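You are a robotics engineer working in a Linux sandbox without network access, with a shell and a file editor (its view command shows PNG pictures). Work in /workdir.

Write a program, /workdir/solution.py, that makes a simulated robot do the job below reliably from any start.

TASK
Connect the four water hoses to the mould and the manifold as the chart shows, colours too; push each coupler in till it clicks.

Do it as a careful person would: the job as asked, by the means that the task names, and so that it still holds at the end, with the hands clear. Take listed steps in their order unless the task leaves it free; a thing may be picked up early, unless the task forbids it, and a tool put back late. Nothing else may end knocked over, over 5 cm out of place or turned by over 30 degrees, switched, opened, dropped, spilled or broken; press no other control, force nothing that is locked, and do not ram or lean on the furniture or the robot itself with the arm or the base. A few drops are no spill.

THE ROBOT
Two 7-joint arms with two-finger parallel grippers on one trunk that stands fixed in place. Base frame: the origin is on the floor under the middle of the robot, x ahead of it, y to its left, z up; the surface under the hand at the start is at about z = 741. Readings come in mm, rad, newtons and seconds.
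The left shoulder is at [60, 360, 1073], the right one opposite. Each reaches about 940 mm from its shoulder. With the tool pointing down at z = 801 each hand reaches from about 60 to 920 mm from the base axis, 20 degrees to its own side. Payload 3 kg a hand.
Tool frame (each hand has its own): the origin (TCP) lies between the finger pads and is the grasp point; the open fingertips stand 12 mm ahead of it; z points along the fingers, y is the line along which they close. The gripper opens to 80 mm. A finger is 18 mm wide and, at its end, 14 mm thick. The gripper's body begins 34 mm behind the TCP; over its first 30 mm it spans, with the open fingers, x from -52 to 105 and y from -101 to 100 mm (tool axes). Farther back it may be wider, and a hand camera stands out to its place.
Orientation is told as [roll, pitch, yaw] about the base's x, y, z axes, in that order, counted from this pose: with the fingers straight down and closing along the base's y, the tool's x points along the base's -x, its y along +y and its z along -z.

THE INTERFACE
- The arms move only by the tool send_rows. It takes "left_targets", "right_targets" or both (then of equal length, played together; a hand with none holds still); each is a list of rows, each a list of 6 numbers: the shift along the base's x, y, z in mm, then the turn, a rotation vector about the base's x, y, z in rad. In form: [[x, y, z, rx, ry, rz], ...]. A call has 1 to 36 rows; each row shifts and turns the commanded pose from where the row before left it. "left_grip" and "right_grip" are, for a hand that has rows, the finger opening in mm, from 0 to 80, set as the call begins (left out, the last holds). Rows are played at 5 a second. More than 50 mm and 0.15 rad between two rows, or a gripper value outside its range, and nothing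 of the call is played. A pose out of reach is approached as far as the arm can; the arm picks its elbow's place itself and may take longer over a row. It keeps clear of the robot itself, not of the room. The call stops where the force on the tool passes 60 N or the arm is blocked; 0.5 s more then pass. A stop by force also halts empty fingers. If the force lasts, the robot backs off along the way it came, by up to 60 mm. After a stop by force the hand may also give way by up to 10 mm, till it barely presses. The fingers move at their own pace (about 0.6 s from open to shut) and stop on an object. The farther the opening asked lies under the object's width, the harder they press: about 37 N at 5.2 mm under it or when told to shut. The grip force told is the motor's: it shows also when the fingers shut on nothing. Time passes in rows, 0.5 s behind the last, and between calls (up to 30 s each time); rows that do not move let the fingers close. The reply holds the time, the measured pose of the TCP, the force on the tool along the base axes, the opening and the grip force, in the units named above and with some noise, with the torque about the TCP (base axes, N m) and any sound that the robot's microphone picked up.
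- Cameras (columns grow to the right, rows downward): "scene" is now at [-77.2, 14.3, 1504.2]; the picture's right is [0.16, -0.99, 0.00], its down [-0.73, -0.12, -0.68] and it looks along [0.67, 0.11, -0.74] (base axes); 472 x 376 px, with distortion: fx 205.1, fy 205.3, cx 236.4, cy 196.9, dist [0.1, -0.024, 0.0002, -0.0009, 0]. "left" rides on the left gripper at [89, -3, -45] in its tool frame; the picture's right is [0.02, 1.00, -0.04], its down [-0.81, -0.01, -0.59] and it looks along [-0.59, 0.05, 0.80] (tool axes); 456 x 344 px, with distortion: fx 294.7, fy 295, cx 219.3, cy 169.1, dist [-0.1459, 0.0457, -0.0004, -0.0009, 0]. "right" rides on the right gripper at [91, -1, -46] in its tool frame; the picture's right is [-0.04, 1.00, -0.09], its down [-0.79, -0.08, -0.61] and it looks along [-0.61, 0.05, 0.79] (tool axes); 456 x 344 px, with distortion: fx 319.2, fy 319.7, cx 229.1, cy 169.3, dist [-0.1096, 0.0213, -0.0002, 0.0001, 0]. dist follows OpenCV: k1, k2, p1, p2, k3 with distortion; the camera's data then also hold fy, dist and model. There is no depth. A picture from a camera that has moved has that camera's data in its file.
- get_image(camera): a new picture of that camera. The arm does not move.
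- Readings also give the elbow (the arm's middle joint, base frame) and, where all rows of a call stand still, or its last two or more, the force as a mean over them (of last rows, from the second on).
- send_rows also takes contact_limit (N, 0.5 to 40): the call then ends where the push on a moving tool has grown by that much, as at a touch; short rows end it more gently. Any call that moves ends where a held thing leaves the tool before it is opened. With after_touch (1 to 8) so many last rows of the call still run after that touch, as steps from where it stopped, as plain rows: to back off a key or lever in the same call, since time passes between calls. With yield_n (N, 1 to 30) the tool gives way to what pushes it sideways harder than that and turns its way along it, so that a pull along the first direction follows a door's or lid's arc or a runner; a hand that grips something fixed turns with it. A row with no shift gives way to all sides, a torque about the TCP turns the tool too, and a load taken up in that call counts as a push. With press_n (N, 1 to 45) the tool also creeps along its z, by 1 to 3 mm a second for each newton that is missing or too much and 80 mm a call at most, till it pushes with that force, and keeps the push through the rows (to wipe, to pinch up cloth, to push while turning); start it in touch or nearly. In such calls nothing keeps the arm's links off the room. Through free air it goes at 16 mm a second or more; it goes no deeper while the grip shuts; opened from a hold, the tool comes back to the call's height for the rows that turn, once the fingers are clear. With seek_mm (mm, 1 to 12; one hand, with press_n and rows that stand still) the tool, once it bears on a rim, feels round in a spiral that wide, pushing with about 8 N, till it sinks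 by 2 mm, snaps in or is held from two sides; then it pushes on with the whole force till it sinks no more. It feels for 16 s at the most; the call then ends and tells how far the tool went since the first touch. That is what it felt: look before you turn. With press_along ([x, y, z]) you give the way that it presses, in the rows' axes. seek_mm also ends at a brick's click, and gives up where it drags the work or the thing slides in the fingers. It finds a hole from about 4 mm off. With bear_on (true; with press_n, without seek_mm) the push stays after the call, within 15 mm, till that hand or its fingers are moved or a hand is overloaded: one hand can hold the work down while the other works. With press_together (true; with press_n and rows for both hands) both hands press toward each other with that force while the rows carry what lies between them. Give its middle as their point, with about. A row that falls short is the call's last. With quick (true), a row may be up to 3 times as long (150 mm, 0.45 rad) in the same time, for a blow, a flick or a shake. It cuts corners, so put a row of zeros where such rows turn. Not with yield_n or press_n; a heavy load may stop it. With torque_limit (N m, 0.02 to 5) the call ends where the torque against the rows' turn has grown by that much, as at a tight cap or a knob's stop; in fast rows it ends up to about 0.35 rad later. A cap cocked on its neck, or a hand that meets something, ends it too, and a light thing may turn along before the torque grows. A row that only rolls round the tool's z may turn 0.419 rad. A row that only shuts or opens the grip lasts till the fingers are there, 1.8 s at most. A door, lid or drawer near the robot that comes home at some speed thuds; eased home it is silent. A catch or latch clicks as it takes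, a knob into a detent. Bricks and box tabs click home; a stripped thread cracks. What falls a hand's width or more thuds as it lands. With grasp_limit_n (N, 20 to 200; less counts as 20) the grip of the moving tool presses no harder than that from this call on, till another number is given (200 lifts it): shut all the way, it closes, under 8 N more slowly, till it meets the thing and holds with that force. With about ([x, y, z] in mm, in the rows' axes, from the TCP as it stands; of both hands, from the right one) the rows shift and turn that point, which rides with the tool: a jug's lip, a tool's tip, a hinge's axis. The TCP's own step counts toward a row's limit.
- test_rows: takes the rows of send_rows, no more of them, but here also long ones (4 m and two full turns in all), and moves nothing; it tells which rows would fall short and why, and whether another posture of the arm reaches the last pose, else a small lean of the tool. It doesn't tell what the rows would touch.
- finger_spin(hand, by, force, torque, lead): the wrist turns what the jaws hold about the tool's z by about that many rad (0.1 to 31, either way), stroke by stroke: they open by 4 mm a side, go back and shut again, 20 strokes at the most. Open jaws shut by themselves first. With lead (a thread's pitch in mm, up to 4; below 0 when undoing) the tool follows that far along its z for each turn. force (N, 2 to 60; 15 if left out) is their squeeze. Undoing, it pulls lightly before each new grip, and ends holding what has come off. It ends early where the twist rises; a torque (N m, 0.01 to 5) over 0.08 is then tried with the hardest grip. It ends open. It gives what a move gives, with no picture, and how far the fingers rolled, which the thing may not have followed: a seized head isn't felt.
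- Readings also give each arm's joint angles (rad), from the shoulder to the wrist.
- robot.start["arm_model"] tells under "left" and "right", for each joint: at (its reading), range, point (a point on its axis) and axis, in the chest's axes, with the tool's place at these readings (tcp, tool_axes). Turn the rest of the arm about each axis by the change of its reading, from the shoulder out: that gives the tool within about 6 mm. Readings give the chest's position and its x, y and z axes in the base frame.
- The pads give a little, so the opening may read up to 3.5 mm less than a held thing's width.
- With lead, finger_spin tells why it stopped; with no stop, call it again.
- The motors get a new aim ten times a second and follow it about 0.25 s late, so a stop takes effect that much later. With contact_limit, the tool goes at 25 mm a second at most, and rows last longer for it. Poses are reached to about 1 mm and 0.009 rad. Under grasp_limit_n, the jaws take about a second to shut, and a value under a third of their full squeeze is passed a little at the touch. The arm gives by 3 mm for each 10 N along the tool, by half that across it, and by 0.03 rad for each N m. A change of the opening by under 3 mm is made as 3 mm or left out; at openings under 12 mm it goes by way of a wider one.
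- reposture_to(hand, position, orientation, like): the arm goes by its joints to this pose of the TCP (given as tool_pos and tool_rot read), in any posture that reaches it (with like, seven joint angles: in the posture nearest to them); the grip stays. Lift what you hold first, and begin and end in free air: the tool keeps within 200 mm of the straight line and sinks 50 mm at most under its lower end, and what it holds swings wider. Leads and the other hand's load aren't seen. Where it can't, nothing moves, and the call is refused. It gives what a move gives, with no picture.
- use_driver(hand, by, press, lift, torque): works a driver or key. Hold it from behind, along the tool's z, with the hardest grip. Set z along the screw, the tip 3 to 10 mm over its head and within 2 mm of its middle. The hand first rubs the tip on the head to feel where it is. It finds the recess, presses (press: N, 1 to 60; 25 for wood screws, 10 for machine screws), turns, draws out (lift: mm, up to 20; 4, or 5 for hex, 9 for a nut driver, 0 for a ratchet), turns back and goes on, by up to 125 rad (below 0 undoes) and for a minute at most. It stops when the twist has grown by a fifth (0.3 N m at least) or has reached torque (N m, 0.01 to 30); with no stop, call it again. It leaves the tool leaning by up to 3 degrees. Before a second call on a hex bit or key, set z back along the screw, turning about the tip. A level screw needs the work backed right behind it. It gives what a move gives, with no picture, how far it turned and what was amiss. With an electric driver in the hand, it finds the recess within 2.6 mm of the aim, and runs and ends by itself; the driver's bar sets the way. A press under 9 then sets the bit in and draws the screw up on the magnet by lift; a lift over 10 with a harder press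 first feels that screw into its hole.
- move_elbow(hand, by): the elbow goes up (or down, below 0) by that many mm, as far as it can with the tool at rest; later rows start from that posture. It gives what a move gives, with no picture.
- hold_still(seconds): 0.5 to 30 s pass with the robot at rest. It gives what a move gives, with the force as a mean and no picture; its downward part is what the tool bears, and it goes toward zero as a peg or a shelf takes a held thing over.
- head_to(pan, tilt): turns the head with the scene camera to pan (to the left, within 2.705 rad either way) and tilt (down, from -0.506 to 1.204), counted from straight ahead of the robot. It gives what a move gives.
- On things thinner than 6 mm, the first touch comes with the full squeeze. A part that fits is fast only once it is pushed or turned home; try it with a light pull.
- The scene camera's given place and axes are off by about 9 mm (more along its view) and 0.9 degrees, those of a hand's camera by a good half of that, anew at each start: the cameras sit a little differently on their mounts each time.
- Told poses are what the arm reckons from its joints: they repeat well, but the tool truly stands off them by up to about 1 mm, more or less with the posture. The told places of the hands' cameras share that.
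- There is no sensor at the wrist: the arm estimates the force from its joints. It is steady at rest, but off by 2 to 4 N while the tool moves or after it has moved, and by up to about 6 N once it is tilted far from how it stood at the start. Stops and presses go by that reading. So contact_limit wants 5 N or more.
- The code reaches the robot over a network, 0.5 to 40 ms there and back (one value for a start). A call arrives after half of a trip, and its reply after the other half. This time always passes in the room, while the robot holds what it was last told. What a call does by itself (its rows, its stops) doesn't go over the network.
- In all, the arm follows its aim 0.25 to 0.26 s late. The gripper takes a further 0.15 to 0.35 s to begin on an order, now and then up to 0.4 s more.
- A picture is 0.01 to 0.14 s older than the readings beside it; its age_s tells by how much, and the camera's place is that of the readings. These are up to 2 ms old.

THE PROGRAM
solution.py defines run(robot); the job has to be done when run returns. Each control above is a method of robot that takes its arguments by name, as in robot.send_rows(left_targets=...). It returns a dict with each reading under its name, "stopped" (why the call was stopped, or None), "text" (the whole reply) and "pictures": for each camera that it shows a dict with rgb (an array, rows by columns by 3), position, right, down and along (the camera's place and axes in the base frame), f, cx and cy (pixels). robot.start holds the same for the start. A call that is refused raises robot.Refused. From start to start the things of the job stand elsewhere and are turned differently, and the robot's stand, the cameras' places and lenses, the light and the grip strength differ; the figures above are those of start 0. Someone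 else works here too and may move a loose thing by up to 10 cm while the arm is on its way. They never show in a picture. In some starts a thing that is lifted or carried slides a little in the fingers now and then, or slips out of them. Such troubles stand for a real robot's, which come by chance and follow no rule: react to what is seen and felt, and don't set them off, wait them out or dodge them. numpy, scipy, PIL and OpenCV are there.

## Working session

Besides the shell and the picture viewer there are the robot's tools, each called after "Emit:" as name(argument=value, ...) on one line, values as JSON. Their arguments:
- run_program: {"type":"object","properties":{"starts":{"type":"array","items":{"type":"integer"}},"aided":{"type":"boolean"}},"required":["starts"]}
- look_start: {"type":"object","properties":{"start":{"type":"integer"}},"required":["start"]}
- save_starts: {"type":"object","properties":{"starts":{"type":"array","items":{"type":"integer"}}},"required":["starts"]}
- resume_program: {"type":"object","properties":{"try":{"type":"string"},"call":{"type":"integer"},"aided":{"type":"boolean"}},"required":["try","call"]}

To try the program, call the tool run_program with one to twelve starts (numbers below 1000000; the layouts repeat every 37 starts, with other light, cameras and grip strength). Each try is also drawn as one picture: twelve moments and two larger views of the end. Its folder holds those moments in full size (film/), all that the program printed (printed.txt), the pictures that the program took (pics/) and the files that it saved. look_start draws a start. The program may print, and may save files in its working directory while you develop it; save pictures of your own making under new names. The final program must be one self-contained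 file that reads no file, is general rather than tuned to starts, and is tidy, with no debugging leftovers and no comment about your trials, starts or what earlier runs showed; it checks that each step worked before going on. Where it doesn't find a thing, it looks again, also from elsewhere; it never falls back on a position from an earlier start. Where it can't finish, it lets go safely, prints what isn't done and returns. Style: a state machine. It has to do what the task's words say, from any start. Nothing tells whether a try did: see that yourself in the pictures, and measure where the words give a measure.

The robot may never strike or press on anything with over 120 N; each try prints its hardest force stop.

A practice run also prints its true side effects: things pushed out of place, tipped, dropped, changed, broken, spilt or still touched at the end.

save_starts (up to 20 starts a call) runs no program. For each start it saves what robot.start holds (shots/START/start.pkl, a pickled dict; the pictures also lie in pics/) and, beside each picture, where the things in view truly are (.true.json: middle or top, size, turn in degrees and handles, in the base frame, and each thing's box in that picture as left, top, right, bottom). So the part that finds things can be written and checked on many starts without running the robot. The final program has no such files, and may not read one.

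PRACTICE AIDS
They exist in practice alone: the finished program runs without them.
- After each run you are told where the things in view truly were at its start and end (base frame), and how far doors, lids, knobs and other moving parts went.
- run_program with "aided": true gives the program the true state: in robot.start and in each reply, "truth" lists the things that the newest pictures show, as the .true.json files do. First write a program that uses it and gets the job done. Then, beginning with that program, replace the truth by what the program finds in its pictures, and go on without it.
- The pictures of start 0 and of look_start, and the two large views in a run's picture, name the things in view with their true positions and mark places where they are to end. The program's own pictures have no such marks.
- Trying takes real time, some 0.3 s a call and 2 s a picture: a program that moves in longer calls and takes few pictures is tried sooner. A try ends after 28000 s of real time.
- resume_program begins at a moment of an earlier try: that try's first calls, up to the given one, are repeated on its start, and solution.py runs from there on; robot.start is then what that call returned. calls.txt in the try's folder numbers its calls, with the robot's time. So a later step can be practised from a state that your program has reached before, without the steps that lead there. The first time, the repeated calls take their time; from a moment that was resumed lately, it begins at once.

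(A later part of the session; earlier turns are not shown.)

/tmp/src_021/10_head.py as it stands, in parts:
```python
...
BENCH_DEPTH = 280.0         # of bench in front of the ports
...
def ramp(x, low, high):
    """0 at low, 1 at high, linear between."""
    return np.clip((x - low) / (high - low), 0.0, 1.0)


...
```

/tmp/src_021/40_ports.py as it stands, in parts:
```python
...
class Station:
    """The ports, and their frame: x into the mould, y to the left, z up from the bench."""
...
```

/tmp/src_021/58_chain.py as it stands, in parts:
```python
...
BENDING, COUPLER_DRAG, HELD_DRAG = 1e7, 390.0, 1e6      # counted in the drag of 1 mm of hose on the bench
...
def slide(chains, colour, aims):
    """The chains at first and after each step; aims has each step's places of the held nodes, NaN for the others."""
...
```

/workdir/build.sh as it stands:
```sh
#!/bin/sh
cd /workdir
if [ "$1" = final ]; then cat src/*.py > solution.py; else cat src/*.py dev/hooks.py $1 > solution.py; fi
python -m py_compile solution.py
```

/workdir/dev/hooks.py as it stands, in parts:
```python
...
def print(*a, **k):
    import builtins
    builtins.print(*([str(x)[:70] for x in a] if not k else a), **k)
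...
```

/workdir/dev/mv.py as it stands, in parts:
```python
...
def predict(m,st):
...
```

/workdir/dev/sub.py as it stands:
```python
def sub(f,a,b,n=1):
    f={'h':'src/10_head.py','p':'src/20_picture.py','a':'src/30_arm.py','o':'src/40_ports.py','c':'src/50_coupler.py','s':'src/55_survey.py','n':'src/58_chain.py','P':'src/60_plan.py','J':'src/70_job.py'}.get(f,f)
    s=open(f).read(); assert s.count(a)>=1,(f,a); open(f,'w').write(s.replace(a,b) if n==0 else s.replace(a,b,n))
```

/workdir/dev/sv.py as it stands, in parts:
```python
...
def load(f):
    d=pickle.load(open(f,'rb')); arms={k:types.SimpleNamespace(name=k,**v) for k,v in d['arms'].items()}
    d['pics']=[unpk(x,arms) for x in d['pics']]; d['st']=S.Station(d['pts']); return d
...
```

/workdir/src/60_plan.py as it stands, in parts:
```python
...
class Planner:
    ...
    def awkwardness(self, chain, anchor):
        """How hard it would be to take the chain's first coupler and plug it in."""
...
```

View /workdir/v/m.png

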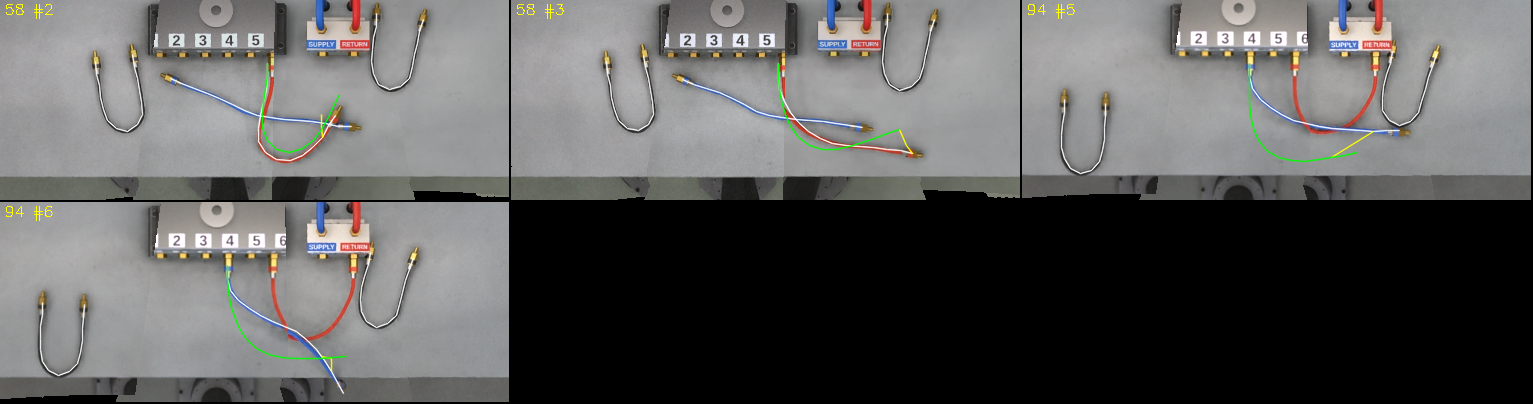

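```bash
cd /workdir && cat > dev/err.py <<'E'
import sys; sys.path.insert(0,'/workdir/dev')
from mv import *
rows=[]
for folder in sorted(os.path.basename(f) for f in glob.glob('/workdir/runs/0[12]*_start*') if os.path.basename(f)[:3]>=sys.argv[1]):
    fs=sorted(glob.glob(f'/workdir/runs/{folder}/mv*.pkl'))
    if not fs: continue
    ms=[pickle.load(open(f,'rb')) for f in fs]
    st=S.Station(pickle.load(open(sorted(glob.glob(f'/workdir/runs/{folder}/sv*.pkl'))[0],'rb'))['pts'])
    log=open(f'/workdir/runs/{folder}/log.txt').read().split('\n')
    bad=[int(l.split()[0]) for l in log if 'RAISED' in l]
    for i,(m,n) in enumerate(zip(ms,ms[1:])):
        if len(m['places'])==7 or m['colour']!=n['colour'] or m['colour']=='black': continue
        if any(int(fs[i][-8:-4])<=b<int(fs[i+1][-8:-4]) for b in bad): continue
        if m['port'] is not None and m['anchor'] is not None: continue
        p=predict(m,st); o=n['chain']
        e=min(np.abs(p-o)[[0,-1]].max(),np.abs(p-o[::-1])[[0,-1]].max())
        kind='plug' if m['port'] is not None else 'anch' if m['anchor'] is not None else 'free'
        short=abs(m['chain'][m['node']]-m['chain'][-2])-abs(m['places'][-1]-m['chain'][-2]) if kind=='anch' else 0
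        rows.append((kind,e,folder,i,m['node'],short,m['cost']))
for k in ('plug','free','anch'):
    r=[x for x in rows if x[0]==k]; es=np.array([x[1] for x in r]); print(k,len(r),np.percentile(es,[50,75,90]).round())
    for x in r:
        if x[1]>70: print('   ',x[2],'#%d'%x[3],'err %.0f node %d short %.0f cost %.1f'%(x[1],*x[4:]))
E
python dev/err.py 014
```

```text
Traceback (most recent call last):
  File "/workdir/dev/err.py", line 4, in <module>
    for folder in sorted(os.path.basename(f) for f in glob.glob('/workdir/runs/0[12]*_start*') if os.path.basename(f)[:3]>=sys.argv[1]):
                  ~~~~~~^^^^^^^^^^^^^^^^^^^^^^^^^^^^^^^^^^^^^^^^^^^^^^^^^^^^^^^^^^^^^^^^^^^^^^^^^^^^^^^^^^^^^^^^^^^^^^^^^^^^^^^^^^^^^^^
  File "/workdir/dev/err.py", line 4, in <genexpr>
    for folder in sorted(os.path.basename(f) for f in glob.glob('/workdir/runs/0[12]*_start*') if os.path.basename(f)[:3]>=sys.argv[1]):
                                                                                                  ^^
NameError: name 'os' is not defined. Did you forget to import 'os'?
```

```bash
cd /workdir && sed -i '1s/import sys;/import sys, os;/' dev/err.py && python dev/err.py 014
```

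```text
plug 95 [ 32.  58. 110.]
    015_start0 #0 err 90 node 14 short 0 cost 3.5
    015_start12 #3 err 273 node 14 short 0 cost 2.9
    015_start7 #1 err 93 node 14 short 0 cost 0.8
    016_start0 #0 err 84 node 14 short 0 cost 3.6
    016_start6 #0 err 84 node 14 short 0 cost 0.5
    016_start9 #3 err 91 node 14 short 0 cost 1.3
    017_start20 #0 err 130 node 14 short 0 cost 1.6
    017_start21 #4 err 85 node 0 short 0 cost 0.7
    017_start23 #0 err 242 node 14 short 0 cost 4.4
    020_start43 #1 err 198 node 14 short 0 cost 1.6
    020_start52 #6 err 90 node 14 short 0 cost 1.3
    020_start55 #4 err 187 node 14 short 0 cost 2.2
    020_start60 #6 err 72 node 14 short 0 cost 0.5
    021_start58 #0 err 282 node 14 short 0 cost 1.5
    021_start58 #10 err 112 node 14 short 0 cost 1.1
    021_start59 #0 err 163 node 14 short 0 cost 1.9
    021_start80 #4 err 108 node 0 short 0 cost 0.9
    021_start89 #1 err 141 node 14 short 0 cost 1.3
    021_start97 #0 err 92 node 0 short 0 cost 4.2
    021_start97 #4 err 230 node 14 short 0 cost 1.9
free 39 [18. 30. 47.]
    017_start15 #4 err 218 node 6 short 0 cost 1.8
    020_start60 #0 err 205 node 14 short 0 cost 5.0
anch 50 [ 22.  68. 265.]
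    015_start12 #4 err 134 node 5 short 14 cost 2.1
    015_start12 #5 err 263 node 3 short -57 cost 1.3
    017_start23 #1 err 282 node 3 short -82 cost 1.3
    020_start57 #8 err 73 node 2 short 42 cost 1.6
    021_start38 #3 err 281 node 2 short 38 cost 1.2
    021_start94 #5 err 94 node 2 short 48 cost 0.9
    021_start94 #6 err 285 node 2 short 33 cost 1.7
    021_start94 #14 err 392 node 7 short 67 cost 9.6
    021_start94 #15 err 160 node 6 short 3 cost 9.7
    021_start94 #20 err 361 node 7 short 0 cost 5.7
    021_start94 #21 err 114 node 6 short 30 cost 11.1
    021_start94 #23 err 130 node 0 short 95 cost 5.6
    021_start97 #5 err 118 node 5 short -41 cost 3.6
```

```bash
cd /workdir && python dev/mv.py 021_start38 2 3 4 017_start23 1 015_start12 5 021_start97 4 021_start59 0 021_start89 1 020_start43 1 2>&1 | tail -3
```

```text
(no output)
```

View /workdir/v/m.png

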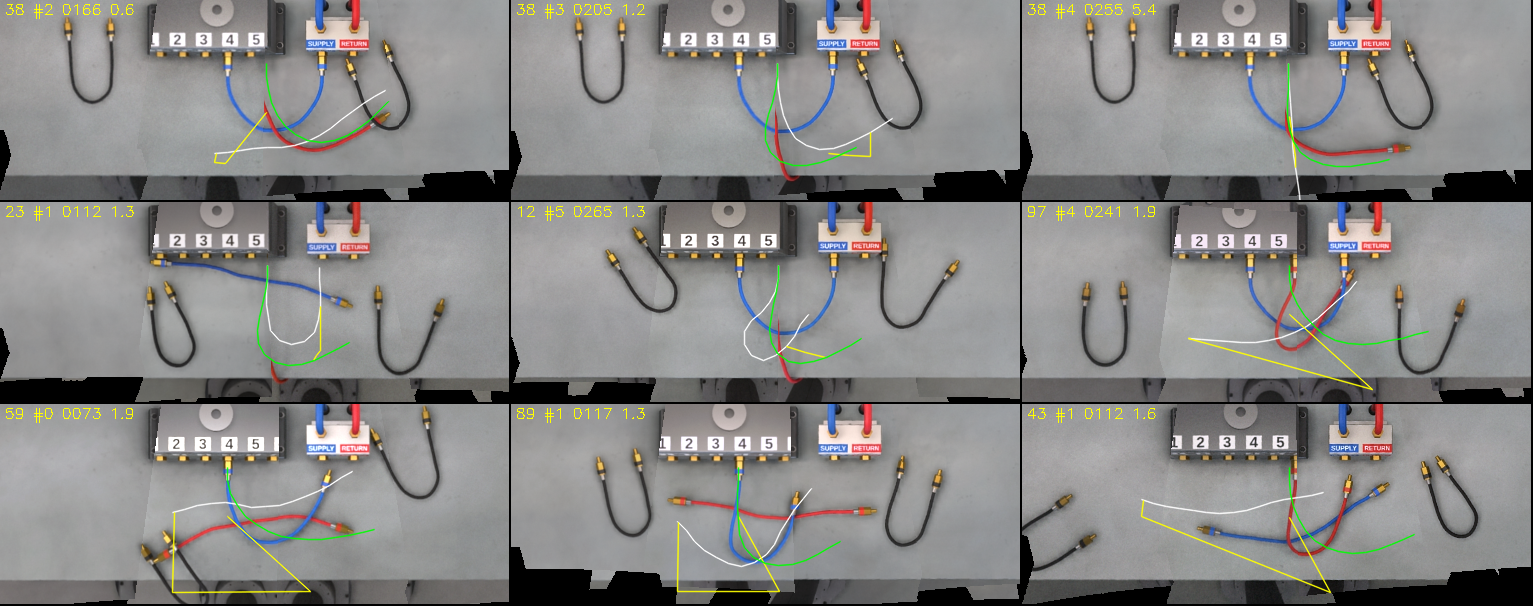

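```bash
cd /workdir && cat > dev/err2.py <<'E'
import sys, os; sys.path.insert(0,'/workdir/dev')
from mv import *
def cases(first='014',black=False):
  for folder in sorted(os.path.basename(f) for f in glob.glob('/workdir/runs/0[12]*_start*') if os.path.basename(f)[:3]>=first):
    fs=sorted(glob.glob(f'/workdir/runs/{folder}/mv*.pkl'))
    if not fs: continue
    ms=[pickle.load(open(f,'rb')) for f in fs]
    st=S.Station(pickle.load(open(sorted(glob.glob(f'/workdir/runs/{folder}/sv*.pkl'))[0],'rb'))['pts'])
    log=open(f'/workdir/runs/{folder}/log.txt').read().split('\n')
    bad=[int(l.split()[0]) for l in log if 'RAISED' in l]
    for i,(m,n) in enumerate(zip(ms,ms[1:])):
        if len(m['places'])==7 or m['colour']!=n['colour'] or (m['colour']=='black')!=black: continue
        if any(int(fs[i][-8:-4])<=b<int(fs[i+1][-8:-4]) for b in bad): continue
        if m['port'] is not None and m['anchor'] is not None: continue
        kind='plug' if m['port'] is not None else 'anch' if m['anchor'] is not None else 'free'
        yield kind,folder,i,m,n['chain'],st
def err(m,o,st):
    p=predict(m,st); return min(np.abs(p-o)[[0,-1]].max(),np.abs(p-o[::-1])[[0,-1]].max()),p
if __name__=='__main__':
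    C=list(cases()); pickle.dump([(k,f,i,m,o,st.ports) for k,f,i,m,o,st in C],open('/tmp/cases.pkl','wb'))
    r=sorted((-p.real.min(),e,m['node'],f,i) for k,f,i,m,o,st in C if k=='anch' for e,p in [err(m,o,st)])
    print(' '.join(f'{d:.0f}:{e:.0f}(n{n})' for d,e,n,f,i in r))
    for B in (1e6,2e6,4e6,7e6,1e7,1.5e7):
        S.BENDING=B
        print(B,*[f"{kind} {np.percentile(es,[50,75,90]).round()} mean {np.mean(es):.0f}" for kind in ('plug','free','anch') for es in [[err(m,o,st)[0] for k,f,i,m,o,st in C if k==kind]]])
E
python dev/err2.py
```

```text
198:22(n8) 203:53(n0) 208:14(n7) 214:36(n8) 218:20(n5) 219:23(n2) 219:130(n0) 220:2(n2) 220:24(n2) 221:5(n2) 222:6(n3) 224:5(n2) 224:9(n3) 225:73(n2) 225:4(n2) 226:24(n5) 229:6(n0) 229:47(n6) 229:114(n6) 230:22(n0) 232:51(n5) 232:46(n6) 233:392(n7) 236:15(n5) 237:23(n2) 243:285(n2) 243:9(n0) 244:8(n2) 244:134(n5) 244:4(n2) 244:3(n2) 245:94(n2) 247:263(n3) 247:7(n2) 247:118(n5) 249:7(n0) 249:18(n3) 249:5(n3) 251:282(n3) 252:14(n5) 253:7(n0) 255:4(n0) 255:3(n2) 256:9(n2) 256:23(n6) 257:281(n2) 258:39(n6) 265:42(n0) 268:361(n7) 283:160(n6)
1000000.0 plug [ 42.  64. 100.] mean 52 free [27. 57. 84.] mean 45 anch [ 34. 107. 280.] mean 85
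2000000.0 plug [37. 56. 87.] mean 49 free [25. 50. 72.] mean 40 anch [ 34.  97. 272.] mean 82
4000000.0 plug [31. 51. 74.] mean 44 free [21. 38. 50.] mean 33 anch [ 28.  93. 269.] mean 78
7000000.0 plug [ 32.  54. 104.] mean 44 free [19. 31. 47.] mean 30 anch [ 23.  81. 271.] mean 70
10000000.0 plug [ 32.  58. 110.] mean 51 free [18. 30. 47.] mean 30 anch [ 22.  68. 265.] mean 67
15000000.0 plug [ 46. 101. 219.] mean 84 free [22. 43. 56.] mean 36 anch [ 28.  71. 256.] mean 72
```

```bash
cd /workdir && cat > /tmp/t.py <<'E'
import sys; sys.path.insert(0,'/workdir/dev')
from err2 import *
CB=list(cases(black=True)); C=[c for c in cases() if c[0]=='plug']
print(len(CB))
for B,D in ((3e6,390),(4e6,390),(5e6,390),(6e6,390),(1e7,390),(4e6,250),(1e7,700),(7e6,550),(1.5e7,1000)):
    S.BENDING=B; S.COUPLER_DRAG=D
    print(B,D,*[f"{n} {np.percentile(es,[50,75,90,97]).round()} mean {np.mean(es):.0f}" for n,CC,kind in (('long',C,'plug'),('black',CB,'plug')) for es in [[err(m,o,st)[0] for k,f,i,m,o,st in CC if k==kind]]])
E
python /tmp/t.py
```

```text
115
3000000.0 390 long [ 34.  50.  79. 192.] mean 47 black [ 45.  66.  92. 108.] mean 47
4000000.0 390 long [ 31.  51.  74. 182.] mean 44 black [41. 61. 75. 82.] mean 40
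5000000.0 390 long [ 29.  51.  92. 163.] mean 42 black [32. 48. 60. 68.] mean 32
6000000.0 390 long [ 32.  48. 103. 163.] mean 43 black [20. 39. 48. 56.] mean 25
10000000.0 390 long [ 32.  58. 110. 232.] mean 51 black [16. 25. 33. 40.] mean 19
4000000.0 250 long [ 34.  52. 100. 153.] mean 43 black [29. 43. 55. 63.] mean 29
10000000.0 700 long [ 30.  49. 105. 162.] mean 43 black [16. 35. 44. 55.] mean 23
7000000.0 550 long [ 30.  47.  96. 159.] mean 42 black [27. 45. 55. 63.] mean 29
15000000.0 1000 long [ 30.  51. 115. 162.] mean 43 black [15. 31. 40. 47.] mean 21
```

```bash
cd /workdir && cat > /tmp/e.py <<'E'
import sys; sys.path.insert(0,'dev')
from sub import sub
sub('n','''KEPT_BEND =''','''HANGING_BENDING = {"black": 1e7, "blue": 5e6, "red": 5e6}   # where it hangs from the hand, a long hose gives more
KEPT_BEND =''')
sub('n','def slide(chains, colour, aims):','def slide(chains, colour, bending, aims):')
sub('n','spring = BENDING / lengths','spring = bending / lengths')
sub('P','''        return slide(chains, self.hose.colour, aims)''','''        colour = self.hose.colour
        return slide(chains, colour, BENDING if turns is None else HANGING_BENDING[colour], aims)''')
sub('P','''        if self.hose.anchor is not None:
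            return np.array([self.awkwardness(chain, self.hose.anchor) for chain in chains])
''','''        if self.hose.anchor is not None:
            flopping = ramp(-chains.real.min(1), BENCH_DEPTH - 55, BENCH_DEPTH - 30)
            return flopping + [self.awkwardness(chain, self.hose.anchor) for chain in chains]
''')
E
grep -n "'n'" dev/sub.py | cut -c1-300; python /tmp/e.py && ./build.sh && time python dev/why.py 021_start58 0 021_start97 4 021_start59 0 021_start89 1 020_start43 1 021_start38 3 021_start94 5 017_start23 1 015_start12 5 2>&1 | grep -E "==|chosen" | cut -c1-170
```

```text
2:    f={'h':'src/10_head.py','p':'src/20_picture.py','a':'src/30_arm.py','o':'src/40_ports.py','c':'src/50_coupler.py','s':'src/55_survey.py','n':'src/58_chain.py','P':'src/60_plan.py','J':'src/70_job.py'}.get(f,f)
== 021_start58 0 {}
  chosen 0 2.0 L red n0 port None lean 0 open 67 -56,-156@175 -233,-159@175 -215,-253@138 -196,-348@142
== 021_start97 4 {6: 'blue', 3: 'blue'}
  chosen 0 2.4 L red n14 port 5 lean 25 open 29 -186,117@87 -310,121@87 -310,-320@-0 -130,-120@-0
== 021_start59 0 {}
  chosen 0 1.8 L blue n14 port 3 lean 25 open 29 -119,103@104 -250,107@104 -250,176@52 -130,-24@-0
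== 021_start89 1 {}
  chosen 0 0.5 L blue n14 port 3 lean 25 open 29 -144,118@41 -141,121@41 -190,176@21 -130,-24@0
== 020_start43 1 {}
  chosen 0 2.5 L blue n14 port 3 lean 25 open 29 -161,72@81 -161,76@81 -250,76@40 -130,-24@0
== 021_start38 3 {3: 'blue', 6: 'blue', 5: 'red'}
  chosen 0 1.0 R red n2 port None lean 0 open 29 -177,-341@-61 -177,-341@-61 -205,-350@-73 -232,-359@-88
== 021_start94 5 {7: 'red', 5: 'red', 3: 'blue'}
  chosen 0 1.0 R blue n2 port None lean 0 open 29 -173,-323@-271 -173,-323@-271 -187,-294@-259 -200,-264@-254
== 017_start23 1 {5: 'red'}
  chosen 0 2.5 R red n3 port None lean 0 open 29 -109,-247@-210 -231,-247@-210 -250,-295@-267 -198,-342@-261
== 015_start12 5 {3: 'blue', 6: 'blue', 5: 'red'}
  chosen 0 1.8 R red n2 port None lean 0 open 29 -181,-159@-9 -181,-159@-9 -207,-253@-53 -232,-347@-83
real	2m6.835s
user	2m17.903s
sys	0m1.517s
```

View /workdir/v/m.png

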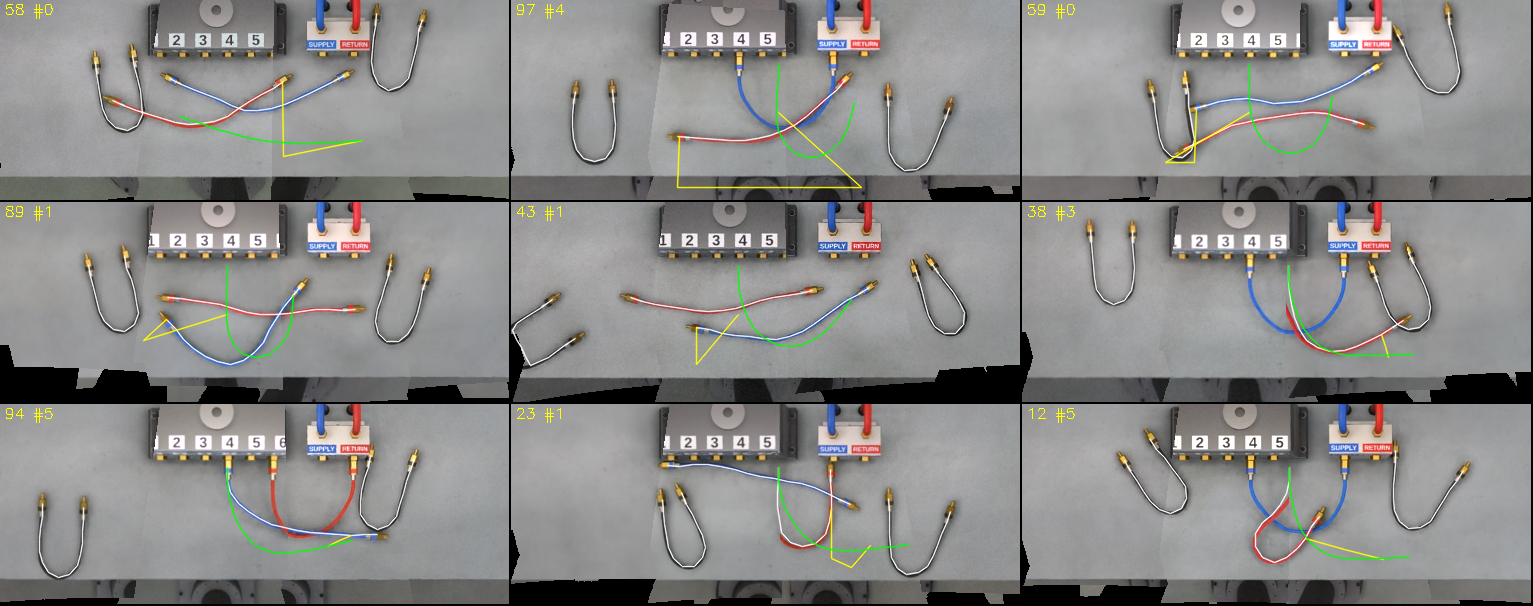

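Emit:
run_program(starts=[131,95,96,75,86,134,117,126,92,74,83,90])

```text
start 131: the program ran to its end; ended at 936 s after 519 calls; force stops 0; side effects: none; picture: runs/022_start131/film.png
truly, at the start (base frame, mm): blue water hose middle [523.0, -15.0, 746.0]; blue hose coupler middle [444.0, 194.0, 749.0], turned 21.0 degrees; blue hose coupler middle [630.0, -211.0, 749.0], turned -146.0 degrees; red water hose middle [541.0, 37.0, 750.0]; red hose coupler middle [628.0, 241.0, 750.0], turned -18.0 degrees; red hose coupler middle [505.0, -178.0, 749.0], turned -177.0 degrees; black water hose middle [584.0, 116.0, 749.0]; black hose coupler middle [680.0, 171.0, 749.0], turned -84.0 degrees; black hose coupler middle [704.0, 103.0, 749.0], turned -76.0 degrees; black water hose middle [648.0, -411.0, 746.0]; black hose coupler middle [754.0, -353.0, 749.0], turned -84.0 degrees; black hose coupler middle [762.0, -464.0, 749.0], turned -95.0 degrees
truly, at the end (base frame, mm): blue water hose middle [615.0, -128.0, 773.0]; blue hose coupler middle [717.0, -9.0, 793.0], turned -88.0 degrees; blue hose coupler middle [726.0, -242.0, 792.0], turned -88.0 degrees; red water hose middle [612.0, -211.0, 776.0]; red hose coupler middle [721.0, -105.0, 793.0], turned -88.0 degrees; red hose coupler middle [729.0, -308.0, 793.0], turned -88.0 degrees; black water hose middle [604.0, 82.0, 781.0]; black hose coupler middle [712.0, 135.0, 793.0], turned -88.0 degrees; black hose coupler middle [716.0, 39.0, 793.0], turned -88.0 degrees; black water hose middle [610.0, 10.0, 779.0]; black hose coupler middle [714.0, 87.0, 793.0], turned -88.0 degrees; black hose coupler middle [719.0, -57.0, 793.0], turned -88.0 degrees
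All four hoses are connected.

start 95: the program ran to its end; ended at 1162 s after 605 calls; force stops 0; side effects: none; picture: runs/022_start95/film.png
truly, at the start (base frame, mm): blue water hose middle [486.0, -84.0, 741.0]; blue hose coupler middle [557.0, 117.0, 744.0], turned -34.0 degrees; blue hose coupler middle [529.0, -292.0, 744.0], turned -154.0 degrees; red water hose middle [463.0, 58.0, 748.0]; red hose coupler middle [513.0, 263.0, 745.0], turned -29.0 degrees; red hose coupler middle [526.0, -145.0, 744.0], turned -152.0 degrees; black water hose middle [503.0, 239.0, 741.0]; black hose coupler middle [608.0, 294.0, 744.0], turned -87.0 degrees; black hose coupler middle [617.0, 205.0, 744.0], turned -84.0 degrees; black water hose middle [549.0, -411.0, 741.0]; black hose coupler middle [663.0, -384.0, 744.0], turned -105.0 degrees; black hose coupler middle [648.0, -497.0, 744.0], turned -114.0 degrees; water chart middle [951.0, 86.0, 873.0], turned -80.0 degrees
truly, at the end (base frame, mm): blue water hose middle [461.0, -127.0, 767.0]; blue hose coupler middle [577.0, -19.0, 788.0], turned -94.0 degrees; blue hose coupler middle [559.0, -252.0, 788.0], turned -95.0 degrees; red water hose middle [450.0, -207.0, 770.0]; red hose coupler middle [570.0, -115.0, 788.0], turned -94.0 degrees; red hose coupler middle [554.0, -317.0, 788.0], turned -94.0 degrees; black water hose middle [475.0, 84.0, 776.0]; black hose coupler middle [588.0, 124.0, 788.0], turned -94.0 degrees; black hose coupler middle [581.0, 29.0, 788.0], turned -94.0 degrees; black water hose middle [473.0, 13.0, 773.0]; black hose coupler middle [585.0, 76.0, 788.0], turned -94.0 degrees; black hose coupler middle [573.0, -67.0, 788.0], turned -95.0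 degrees
All four hoses are connected.

start 96: the program ran to its end; ended at 1083 s after 566 calls; force stops 0; side effects: none; picture: runs/022_start96/film.png
truly, at the start (base frame, mm): blue water hose middle [638.0, 26.0, 735.0]; blue hose coupler middle [606.0, 234.0, 739.0], turned 35.0 degrees; blue hose coupler middle [697.0, -177.0, 739.0], turned -144.0 degrees; red water hose middle [579.0, 60.0, 738.0]; red hose coupler middle [499.0, 264.0, 739.0], turned 26.0 degrees; red hose coupler middle [550.0, -140.0, 739.0], turned 139.0 degrees; black water hose middle [542.0, 286.0, 742.0]; black hose coupler middle [640.0, 351.0, 739.0], turned -76.0 degrees; black hose coupler middle [661.0, 265.0, 739.0], turned -85.0 degrees; black water hose middle [710.0, -337.0, 736.0]; black hose coupler middle [784.0, -238.0, 739.0], turned -63.0 degrees; black hose coupler middle [840.0, -359.0, 739.0], turned -80.0 degrees
truly, at the end (base frame, mm): blue water hose middle [603.0, -4.0, 762.0]; blue hose coupler middle [707.0, 116.0, 782.0], turned -89.0 degrees; blue hose coupler middle [713.0, -117.0, 782.0], turned -89.0 degrees; red water hose middle [600.0, -85.0, 765.0]; red hose coupler middle [710.0, 20.0, 782.0], turned -89.0 degrees; red hose coupler middle [715.0, -183.0, 782.0], turned -89.0 degrees; black water hose middle [595.0, 208.0, 775.0]; black hose coupler middle [704.0, 259.0, 782.0], turned -89.0 degrees; black hose coupler middle [706.0, 164.0, 782.0], turned -89.0 degrees; black water hose middle [600.0, 137.0, 769.0]; black hose coupler middle [705.0, 211.0, 782.0], turned -89.0 degrees; black hose coupler middle [708.0, 68.0, 782.0], turned -89.0 degrees
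Setback: it found no way there; nothing moved
All four hoses are connected.

start 75: the program ran to its end; ended at 1037 s after 576 calls; force stops 0; side effects: none; picture: runs/022_start75/film.png
truly, at the start (base frame, mm): blue water hose middle [484.0, -63.0, 747.0]; blue hose coupler middle [569.0, 114.0, 751.0], turned -50.0 degrees; blue hose coupler middle [563.0, -246.0, 751.0], turned -136.0 degrees; red water hose middle [469.0, -172.0, 747.0]; red hose coupler middle [419.0, 42.0, 751.0], turned 8.0 degrees; red hose coupler middle [576.0, -365.0, 751.0], turned -147.0 degrees; black water hose middle [604.0, 341.0, 748.0]; black hose coupler middle [714.0, 399.0, 751.0], turned -83.0 degrees; black hose coupler middle [715.0, 298.0, 751.0], turned -86.0 degrees; black water hose middle [542.0, -362.0, 757.0]; black hose coupler middle [628.0, -281.0, 751.0], turned -68.0 degrees; black hose coupler middle [661.0, -364.0, 751.0], turned -67.0 degrees
truly, at the end (base frame, mm): blue water hose middle [530.0, -100.0, 775.0]; blue hose coupler middle [635.0, 17.0, 794.0], turned -89.0 degrees; blue hose coupler middle [639.0, -216.0, 794.0], turned -89.0 degrees; red water hose middle [526.0, -183.0, 777.0]; red hose coupler middle [637.0, -79.0, 794.0], turned -89.0 degrees; red hose coupler middle [640.0, -282.0, 794.0], turned -89.0 degrees; black water hose middle [523.0, 110.0, 787.0]; black hose coupler middle [633.0, 161.0, 794.0], turned -89.0 degrees; black hose coupler middle [634.0, 65.0, 794.0], turned -89.0 degrees; black water hose middle [528.0, 44.0, 787.0]; black hose coupler middle [633.0, 113.0, 794.0], turned -89.0 degrees; black hose coupler middle [636.0, -31.0, 794.0], turned -89.0 degrees
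All four hoses are connected.

start 86: the program ran to its end; ended at 995 s after 547 calls; force stops 0; side effects: none; picture: runs/022_start86/film.png
truly, at the start (base frame, mm): blue water hose middle [503.0, 15.0, 741.0]; blue hose coupler middle [575.0, 220.0, 745.0], turned -35.0 degrees; blue hose coupler middle [509.0, -205.0, 745.0], turned -172.0 degrees; red water hose middle [528.0, 68.0, 744.0]; red hose coupler middle [415.0, 260.0, 745.0], turned 41.0 degrees; red hose coupler middle [612.0, -139.0, 745.0], turned -162.0 degrees; black water hose middle [576.0, 307.0, 741.0]; black hose coupler middle [630.0, 409.0, 745.0], turned -51.0 degrees; black hose coupler middle [690.0, 351.0, 745.0], turned -49.0 degrees; black water hose middle [591.0, -299.0, 741.0]; black hose coupler middle [710.0, -236.0, 745.0], turned -86.0 degrees; black hose coupler middle [678.0, -408.0, 745.0], turned -122.0 degrees
truly, at the end (base frame, mm): blue water hose middle [545.0, -18.0, 768.0]; blue hose coupler middle [642.0, 108.0, 788.0], turned -85.0 degrees; blue hose coupler middle [662.0, -124.0, 788.0], turned -85.0 degrees; red water hose middle [547.0, -99.0, 771.0]; red hose coupler middle [650.0, 12.0, 788.0], turned -85.0 degrees; red hose coupler middle [668.0, -190.0, 788.0], turned -85.0 degrees; black water hose middle [524.0, 193.0, 776.0]; black hose coupler middle [629.0, 251.0, 788.0], turned -85.0 degrees; black hose coupler middle [637.0, 155.0, 788.0], turned -85.0 degrees; black water hose middle [533.0, 122.0, 774.0]; black hose coupler middle [633.0, 203.0, 788.0], turned -85.0 degrees; black hose coupler middle [646.0, 60.0, 788.0], turned -85.0 degrees
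All four hoses are connected.

start 134: the program ran to its end; ended at 1010 s after 535 calls; force stops 0; side effects: none; picture: runs/022_start134/film.png
truly, at the start (base frame, mm): blue water hose middle [709.0, 128.0, 739.0]; blue hose coupler middle [706.0, 348.0, 742.0], turned 6.0 degrees; blue hose coupler middle [613.0, -47.0, 742.0], turned 116.0 degrees; red water hose middle [620.0, 116.0, 744.0]; red hose coupler middle [516.0, 307.0, 743.0], turned 45.0 degrees; red hose coupler middle [638.0, -100.0, 744.0], turned 167.0 degrees; black water hose middle [528.0, 297.0, 739.0]; black hose coupler middle [621.0, 345.0, 742.0], turned -90.0 degrees; black hose coupler middle [643.0, 312.0, 742.0], turned -61.0 degrees; black water hose middle [536.0, -247.0, 739.0]; black hose coupler middle [656.0, -185.0, 742.0], turned -85.0 degrees; black hose coupler middle [632.0, -334.0, 742.0], turned -106.0 degrees
truly, at the end (base frame, mm): blue water hose middle [608.0, 56.0, 772.0]; blue hose coupler middle [710.0, 178.0, 786.0], turned -87.0 degrees; blue hose coupler middle [722.0, -54.0, 786.0], turned -87.0 degrees; red water hose middle [609.0, -21.0, 767.0]; red hose coupler middle [715.0, 82.0, 786.0], turned -87.0 degrees; red hose coupler middle [725.0, -120.0, 786.0], turned -87.0 degrees; black water hose middle [596.0, 267.0, 774.0]; black hose coupler middle [703.0, 322.0, 786.0], turned -87.0 degrees; black hose coupler middle [708.0, 226.0, 786.0], turned -87.0 degrees; black water hose middle [602.0, 196.0, 774.0]; black hose coupler middle [706.0, 274.0, 786.0], turned -87.0 degrees; black hose coupler middle [713.0, 130.0, 786.0], turned -87.0 degrees
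All four hoses are connected.

start 117: the program ran to its end; ended at 1013 s after 559 calls; force stops 0; side effects: none; picture: runs/022_start117/film.png
truly, at the start (base frame, mm): blue water hose middle [445.0, -61.0, 747.0]; blue hose coupler middle [468.0, 150.0, 751.0], turned -23.0 degrees; blue hose coupler middle [528.0, -259.0, 751.0], turned -145.0 degrees; red water hose middle [529.0, 96.0, 747.0]; red hose coupler middle [589.0, 309.0, 751.0], turned -25.0 degrees; red hose coupler middle [529.0, -126.0, 751.0], turned -175.0 degrees; black water hose middle [569.0, 280.0, 757.0]; black hose coupler middle [668.0, 366.0, 751.0], turned -68.0 degrees; black hose coupler middle [682.0, 243.0, 751.0], turned -77.0 degrees; black water hose middle [456.0, -442.0, 747.0]; black hose coupler middle [553.0, -382.0, 751.0], turned -78.0 degrees; black hose coupler middle [564.0, -423.0, 751.0], turned -61.0 degrees
truly, at the end (base frame, mm): blue water hose middle [487.0, -63.0, 772.0]; blue hose coupler middle [605.0, 40.0, 794.0], turned -96.0 degrees; blue hose coupler middle [582.0, -192.0, 794.0], turned -96.0 degrees; red water hose middle [473.0, -145.0, 776.0]; red hose coupler middle [596.0, -55.0, 794.0], turned -96.0 degrees; red hose coupler middle [575.0, -257.0, 794.0], turned -96.0 degrees; black water hose middle [506.0, 149.0, 790.0]; black hose coupler middle [620.0, 184.0, 794.0], turned -96.0 degrees; black hose coupler middle [610.0, 88.0, 794.0], turned -96.0 degrees; black water hose middle [501.0, 75.0, 780.0]; black hose coupler middle [615.0, 136.0, 794.0], turned -96.0 degrees; black hose coupler middle [600.0, -7.0, 794.0], turned -96.0 degrees
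All four hoses are connected.

start 126: the program ran to its end; ended at 994 s after 547 calls; force stops 0; side effects: none; picture: runs/022_start126/film.png
truly, at the start (base frame, mm): blue water hose middle [467.0, 27.0, 752.0]; blue hose coupler middle [520.0, 232.0, 751.0], turned -32.0 degrees; blue hose coupler middle [515.0, -184.0, 750.0], turned -162.0 degrees; red water hose middle [474.0, -102.0, 747.0]; red hose coupler middle [515.0, 117.0, 750.0], turned -9.0 degrees; red hose coupler middle [459.0, -324.0, 750.0], turned 178.0 degrees; black water hose middle [508.0, 239.0, 747.0]; black hose coupler middle [609.0, 302.0, 750.0], turned -81.0 degrees; black hose coupler middle [624.0, 213.0, 750.0], turned -79.0 degrees; black water hose middle [438.0, -422.0, 747.0]; black hose coupler middle [561.0, -416.0, 750.0], turned -107.0 degrees; black hose coupler middle [523.0, -502.0, 750.0], turned -109.0 degrees
truly, at the end (base frame, mm): blue water hose middle [470.0, -136.0, 773.0]; blue hose coupler middle [584.0, -28.0, 794.0], turned -94.0 degrees; blue hose coupler middle [569.0, -260.0, 794.0], turned -94.0 degrees; red water hose middle [460.0, -217.0, 776.0]; red hose coupler middle [578.0, -124.0, 794.0], turned -94.0 degrees; red hose coupler middle [565.0, -326.0, 794.0], turned -94.0 degrees; black water hose middle [481.0, 74.0, 783.0]; black hose coupler middle [593.0, 116.0, 794.0], turned -94.0 degrees; black hose coupler middle [587.0, 20.0, 794.0], turned -94.0 degrees; black water hose middle [479.0, 4.0, 780.0]; black hose coupler middle [590.0, 68.0, 794.0], turned -94.0 degrees; black hose coupler middle [581.0, -76.0, 794.0], turned -94.0 degrees
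All four hoses are connected.

start 92: the program ran to its end; ended at 929 s after 515 calls; force stops 0; side effects: none; picture: runs/022_start92/film.png
truly, at the start (base frame, mm): blue water hose middle [565.0, -154.0, 736.0]; blue hose coupler middle [631.0, 50.0, 740.0], turned -30.0 degrees; blue hose coupler middle [597.0, -367.0, 740.0], turned -162.0 degrees; red water hose middle [637.0, -277.0, 736.0]; red hose coupler middle [679.0, -58.0, 740.0], turned -5.0 degrees; red hose coupler middle [540.0, -473.0, 740.0], turned 135.0 degrees; black water hose middle [613.0, 219.0, 737.0]; black hose coupler middle [724.0, 209.0, 740.0], turned -120.0 degrees; black hose coupler middle [709.0, 162.0, 740.0], turned -95.0 degrees; black water hose middle [657.0, -464.0, 737.0]; black hose coupler middle [775.0, -533.0, 740.0], turned -135.0 degrees; black hose coupler middle [642.0, -574.0, 740.0], turned -157.0 degrees
truly, at the end (base frame, mm): blue water hose middle [600.0, -192.0, 763.0]; blue hose coupler middle [719.0, -87.0, 783.0], turned -96.0 degrees; blue hose coupler middle [694.0, -319.0, 783.0], turned -96.0 degrees; red water hose middle [586.0, -273.0, 766.0]; red hose coupler middle [709.0, -183.0, 783.0], turned -96.0 degrees; red hose coupler middle [687.0, -385.0, 783.0], turned -96.0 degrees; black water hose middle [620.0, 19.0, 771.0]; black hose coupler middle [734.0, 56.0, 783.0], turned -96.0 degrees; black hose coupler middle [724.0, -40.0, 783.0], turned -96.0 degrees; black water hose middle [620.0, -53.0, 770.0]; black hose coupler middle [729.0, 8.0, 783.0], turned -96.0 degrees; black hose coupler middle [714.0, -135.0, 783.0], turned -96.0 degrees
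All four hoses are connected.

start 74: the program ran to its end; ended at 1117 s after 594 calls; force stops 0; side effects: none; picture: runs/022_start74/film.png
truly, at the start (base frame, mm): blue water hose middle [627.0, 68.0, 746.0]; blue hose coupler middle [595.0, 289.0, 749.0], turned 7.0 degrees; blue hose coupler middle [683.0, -149.0, 749.0], turned -164.0 degrees; red water hose middle [624.0, -71.0, 752.0]; red hose coupler middle [650.0, 149.0, 749.0], turned 6.0 degrees; red hose coupler middle [562.0, -286.0, 750.0], turned 160.0 degrees; black water hose middle [605.0, 401.0, 746.0]; black hose coupler middle [704.0, 461.0, 749.0], turned -82.0 degrees; black hose coupler middle [718.0, 401.0, 749.0], turned -65.0 degrees; black water hose middle [531.0, -273.0, 746.0]; black hose coupler middle [649.0, -255.0, 749.0], turned -103.0 degrees; black hose coupler middle [628.0, -343.0, 749.0], turned -103.0 degrees
truly, at the end (base frame, mm): blue water hose middle [579.0, 8.0, 777.0]; blue hose coupler middle [687.0, 123.0, 793.0], turned -90.0 degrees; blue hose coupler middle [686.0, -110.0, 793.0], turned -90.0 degrees; red water hose middle [575.0, -75.0, 773.0]; red hose coupler middle [687.0, 27.0, 793.0], turned -90.0 degrees; red hose coupler middle [686.0, -176.0, 793.0], turned -90.0 degrees; black water hose middle [577.0, 218.0, 781.0]; black hose coupler middle [687.0, 267.0, 793.0], turned -90.0 degrees; black hose coupler middle [687.0, 171.0, 793.0], turned -90.0 degrees; black water hose middle [580.0, 147.0, 779.0]; black hose coupler middle [687.0, 219.0, 793.0], turned -90.0 degrees; black hose coupler middle [687.0, 75.0, 793.0], turned -90.0 degrees
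All four hoses are connected.

start 83: the program ran to its end; ended at 887 s after 502 calls; force stops 0; side effects: none; picture: runs/022_start83/film.png
truly, at the start (base frame, mm): blue water hose middle [652.0, -126.0, 747.0]; blue hose coupler middle [689.0, 93.0, 751.0], turned -13.0 degrees; blue hose coupler middle [672.0, -345.0, 751.0], turned -167.0 degrees; red water hose middle [582.0, -76.0, 747.0]; red hose coupler middle [598.0, 146.0, 751.0], turned -8.0 degrees; red hose coupler middle [605.0, -298.0, 751.0], turned -171.0 degrees; black water hose middle [654.0, 298.0, 747.0]; black hose coupler middle [788.0, 337.0, 751.0], turned -94.0 degrees; black hose coupler middle [714.0, 175.0, 751.0], turned -132.0 degrees; black water hose middle [644.0, -424.0, 747.0]; black hose coupler middle [758.0, -379.0, 751.0], turned -92.0 degrees; black hose coupler middle [749.0, -498.0, 751.0], turned -107.0 degrees
truly, at the end (base frame, mm): blue water hose middle [618.0, -134.0, 773.0]; blue hose coupler middle [736.0, -29.0, 794.0], turned -96.0 degrees; blue hose coupler middle [712.0, -261.0, 794.0], turned -96.0 degrees; red water hose middle [604.0, -214.0, 776.0]; red hose coupler middle [705.0, -327.0, 794.0], turned -96.0 degrees; black water hose middle [637.0, 77.0, 782.0]; black hose coupler middle [751.0, 114.0, 794.0], turned -96.0 degrees; black hose coupler middle [741.0, 18.0, 794.0], turned -96.0 degrees; black water hose middle [633.0, 5.0, 779.0]; black hose coupler middle [746.0, 66.0, 794.0], turned -96.0 degrees; black hose coupler middle [731.0, -77.0, 794.0], turned -96.0 degrees
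All four hoses are connected.

start 90: the program ran to its end; ended at 892 s after 495 calls; force stops 0; side effects: none; picture: runs/022_start90/film.png
truly, at the start (base frame, mm): blue water hose middle [426.0, 58.0, 753.0]; blue hose coupler middle [469.0, 259.0, 756.0], turned -28.0 degrees; blue hose coupler middle [529.0, -114.0, 756.0], turned -125.0 degrees; red water hose middle [381.0, 55.0, 753.0]; red hose coupler middle [443.0, 262.0, 756.0], turned -29.0 degrees; red hose coupler middle [409.0, -160.0, 756.0], turned -163.0 degrees; black water hose middle [637.0, 409.0, 753.0]; black hose coupler middle [758.0, 424.0, 756.0], turned -109.0 degrees; black hose coupler middle [719.0, 307.0, 756.0], turned -123.0 degrees; black water hose middle [550.0, -358.0, 753.0]; black hose coupler middle [623.0, -264.0, 756.0], turned -64.0 degrees; black hose coupler middle [677.0, -362.0, 756.0], turned -70.0 degrees
truly, at the end (base frame, mm): blue water hose middle [501.0, -15.0, 778.0]; blue hose coupler middle [616.0, 95.0, 800.0], turned -94.0 degrees; blue hose coupler middle [599.0, -137.0, 800.0], turned -94.0 degrees; red water hose middle [490.0, -94.0, 782.0]; red hose coupler middle [609.0, 0.0, 800.0], turned -94.0 degrees; red hose coupler middle [595.0, -203.0, 800.0], turned -94.0 degrees; black water hose middle [513.0, 198.0, 788.0]; black hose coupler middle [625.0, 239.0, 800.0], turned -94.0 degrees; black hose coupler middle [619.0, 143.0, 800.0], turned -94.0 degrees; black water hose middle [511.0, 126.0, 786.0]; black hose coupler middle [622.0, 191.0, 800.0], turned -94.0 degrees; black hose coupler middle [612.0, 48.0, 800.0], turned -94.0 degrees
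All four hoses are connected.
```

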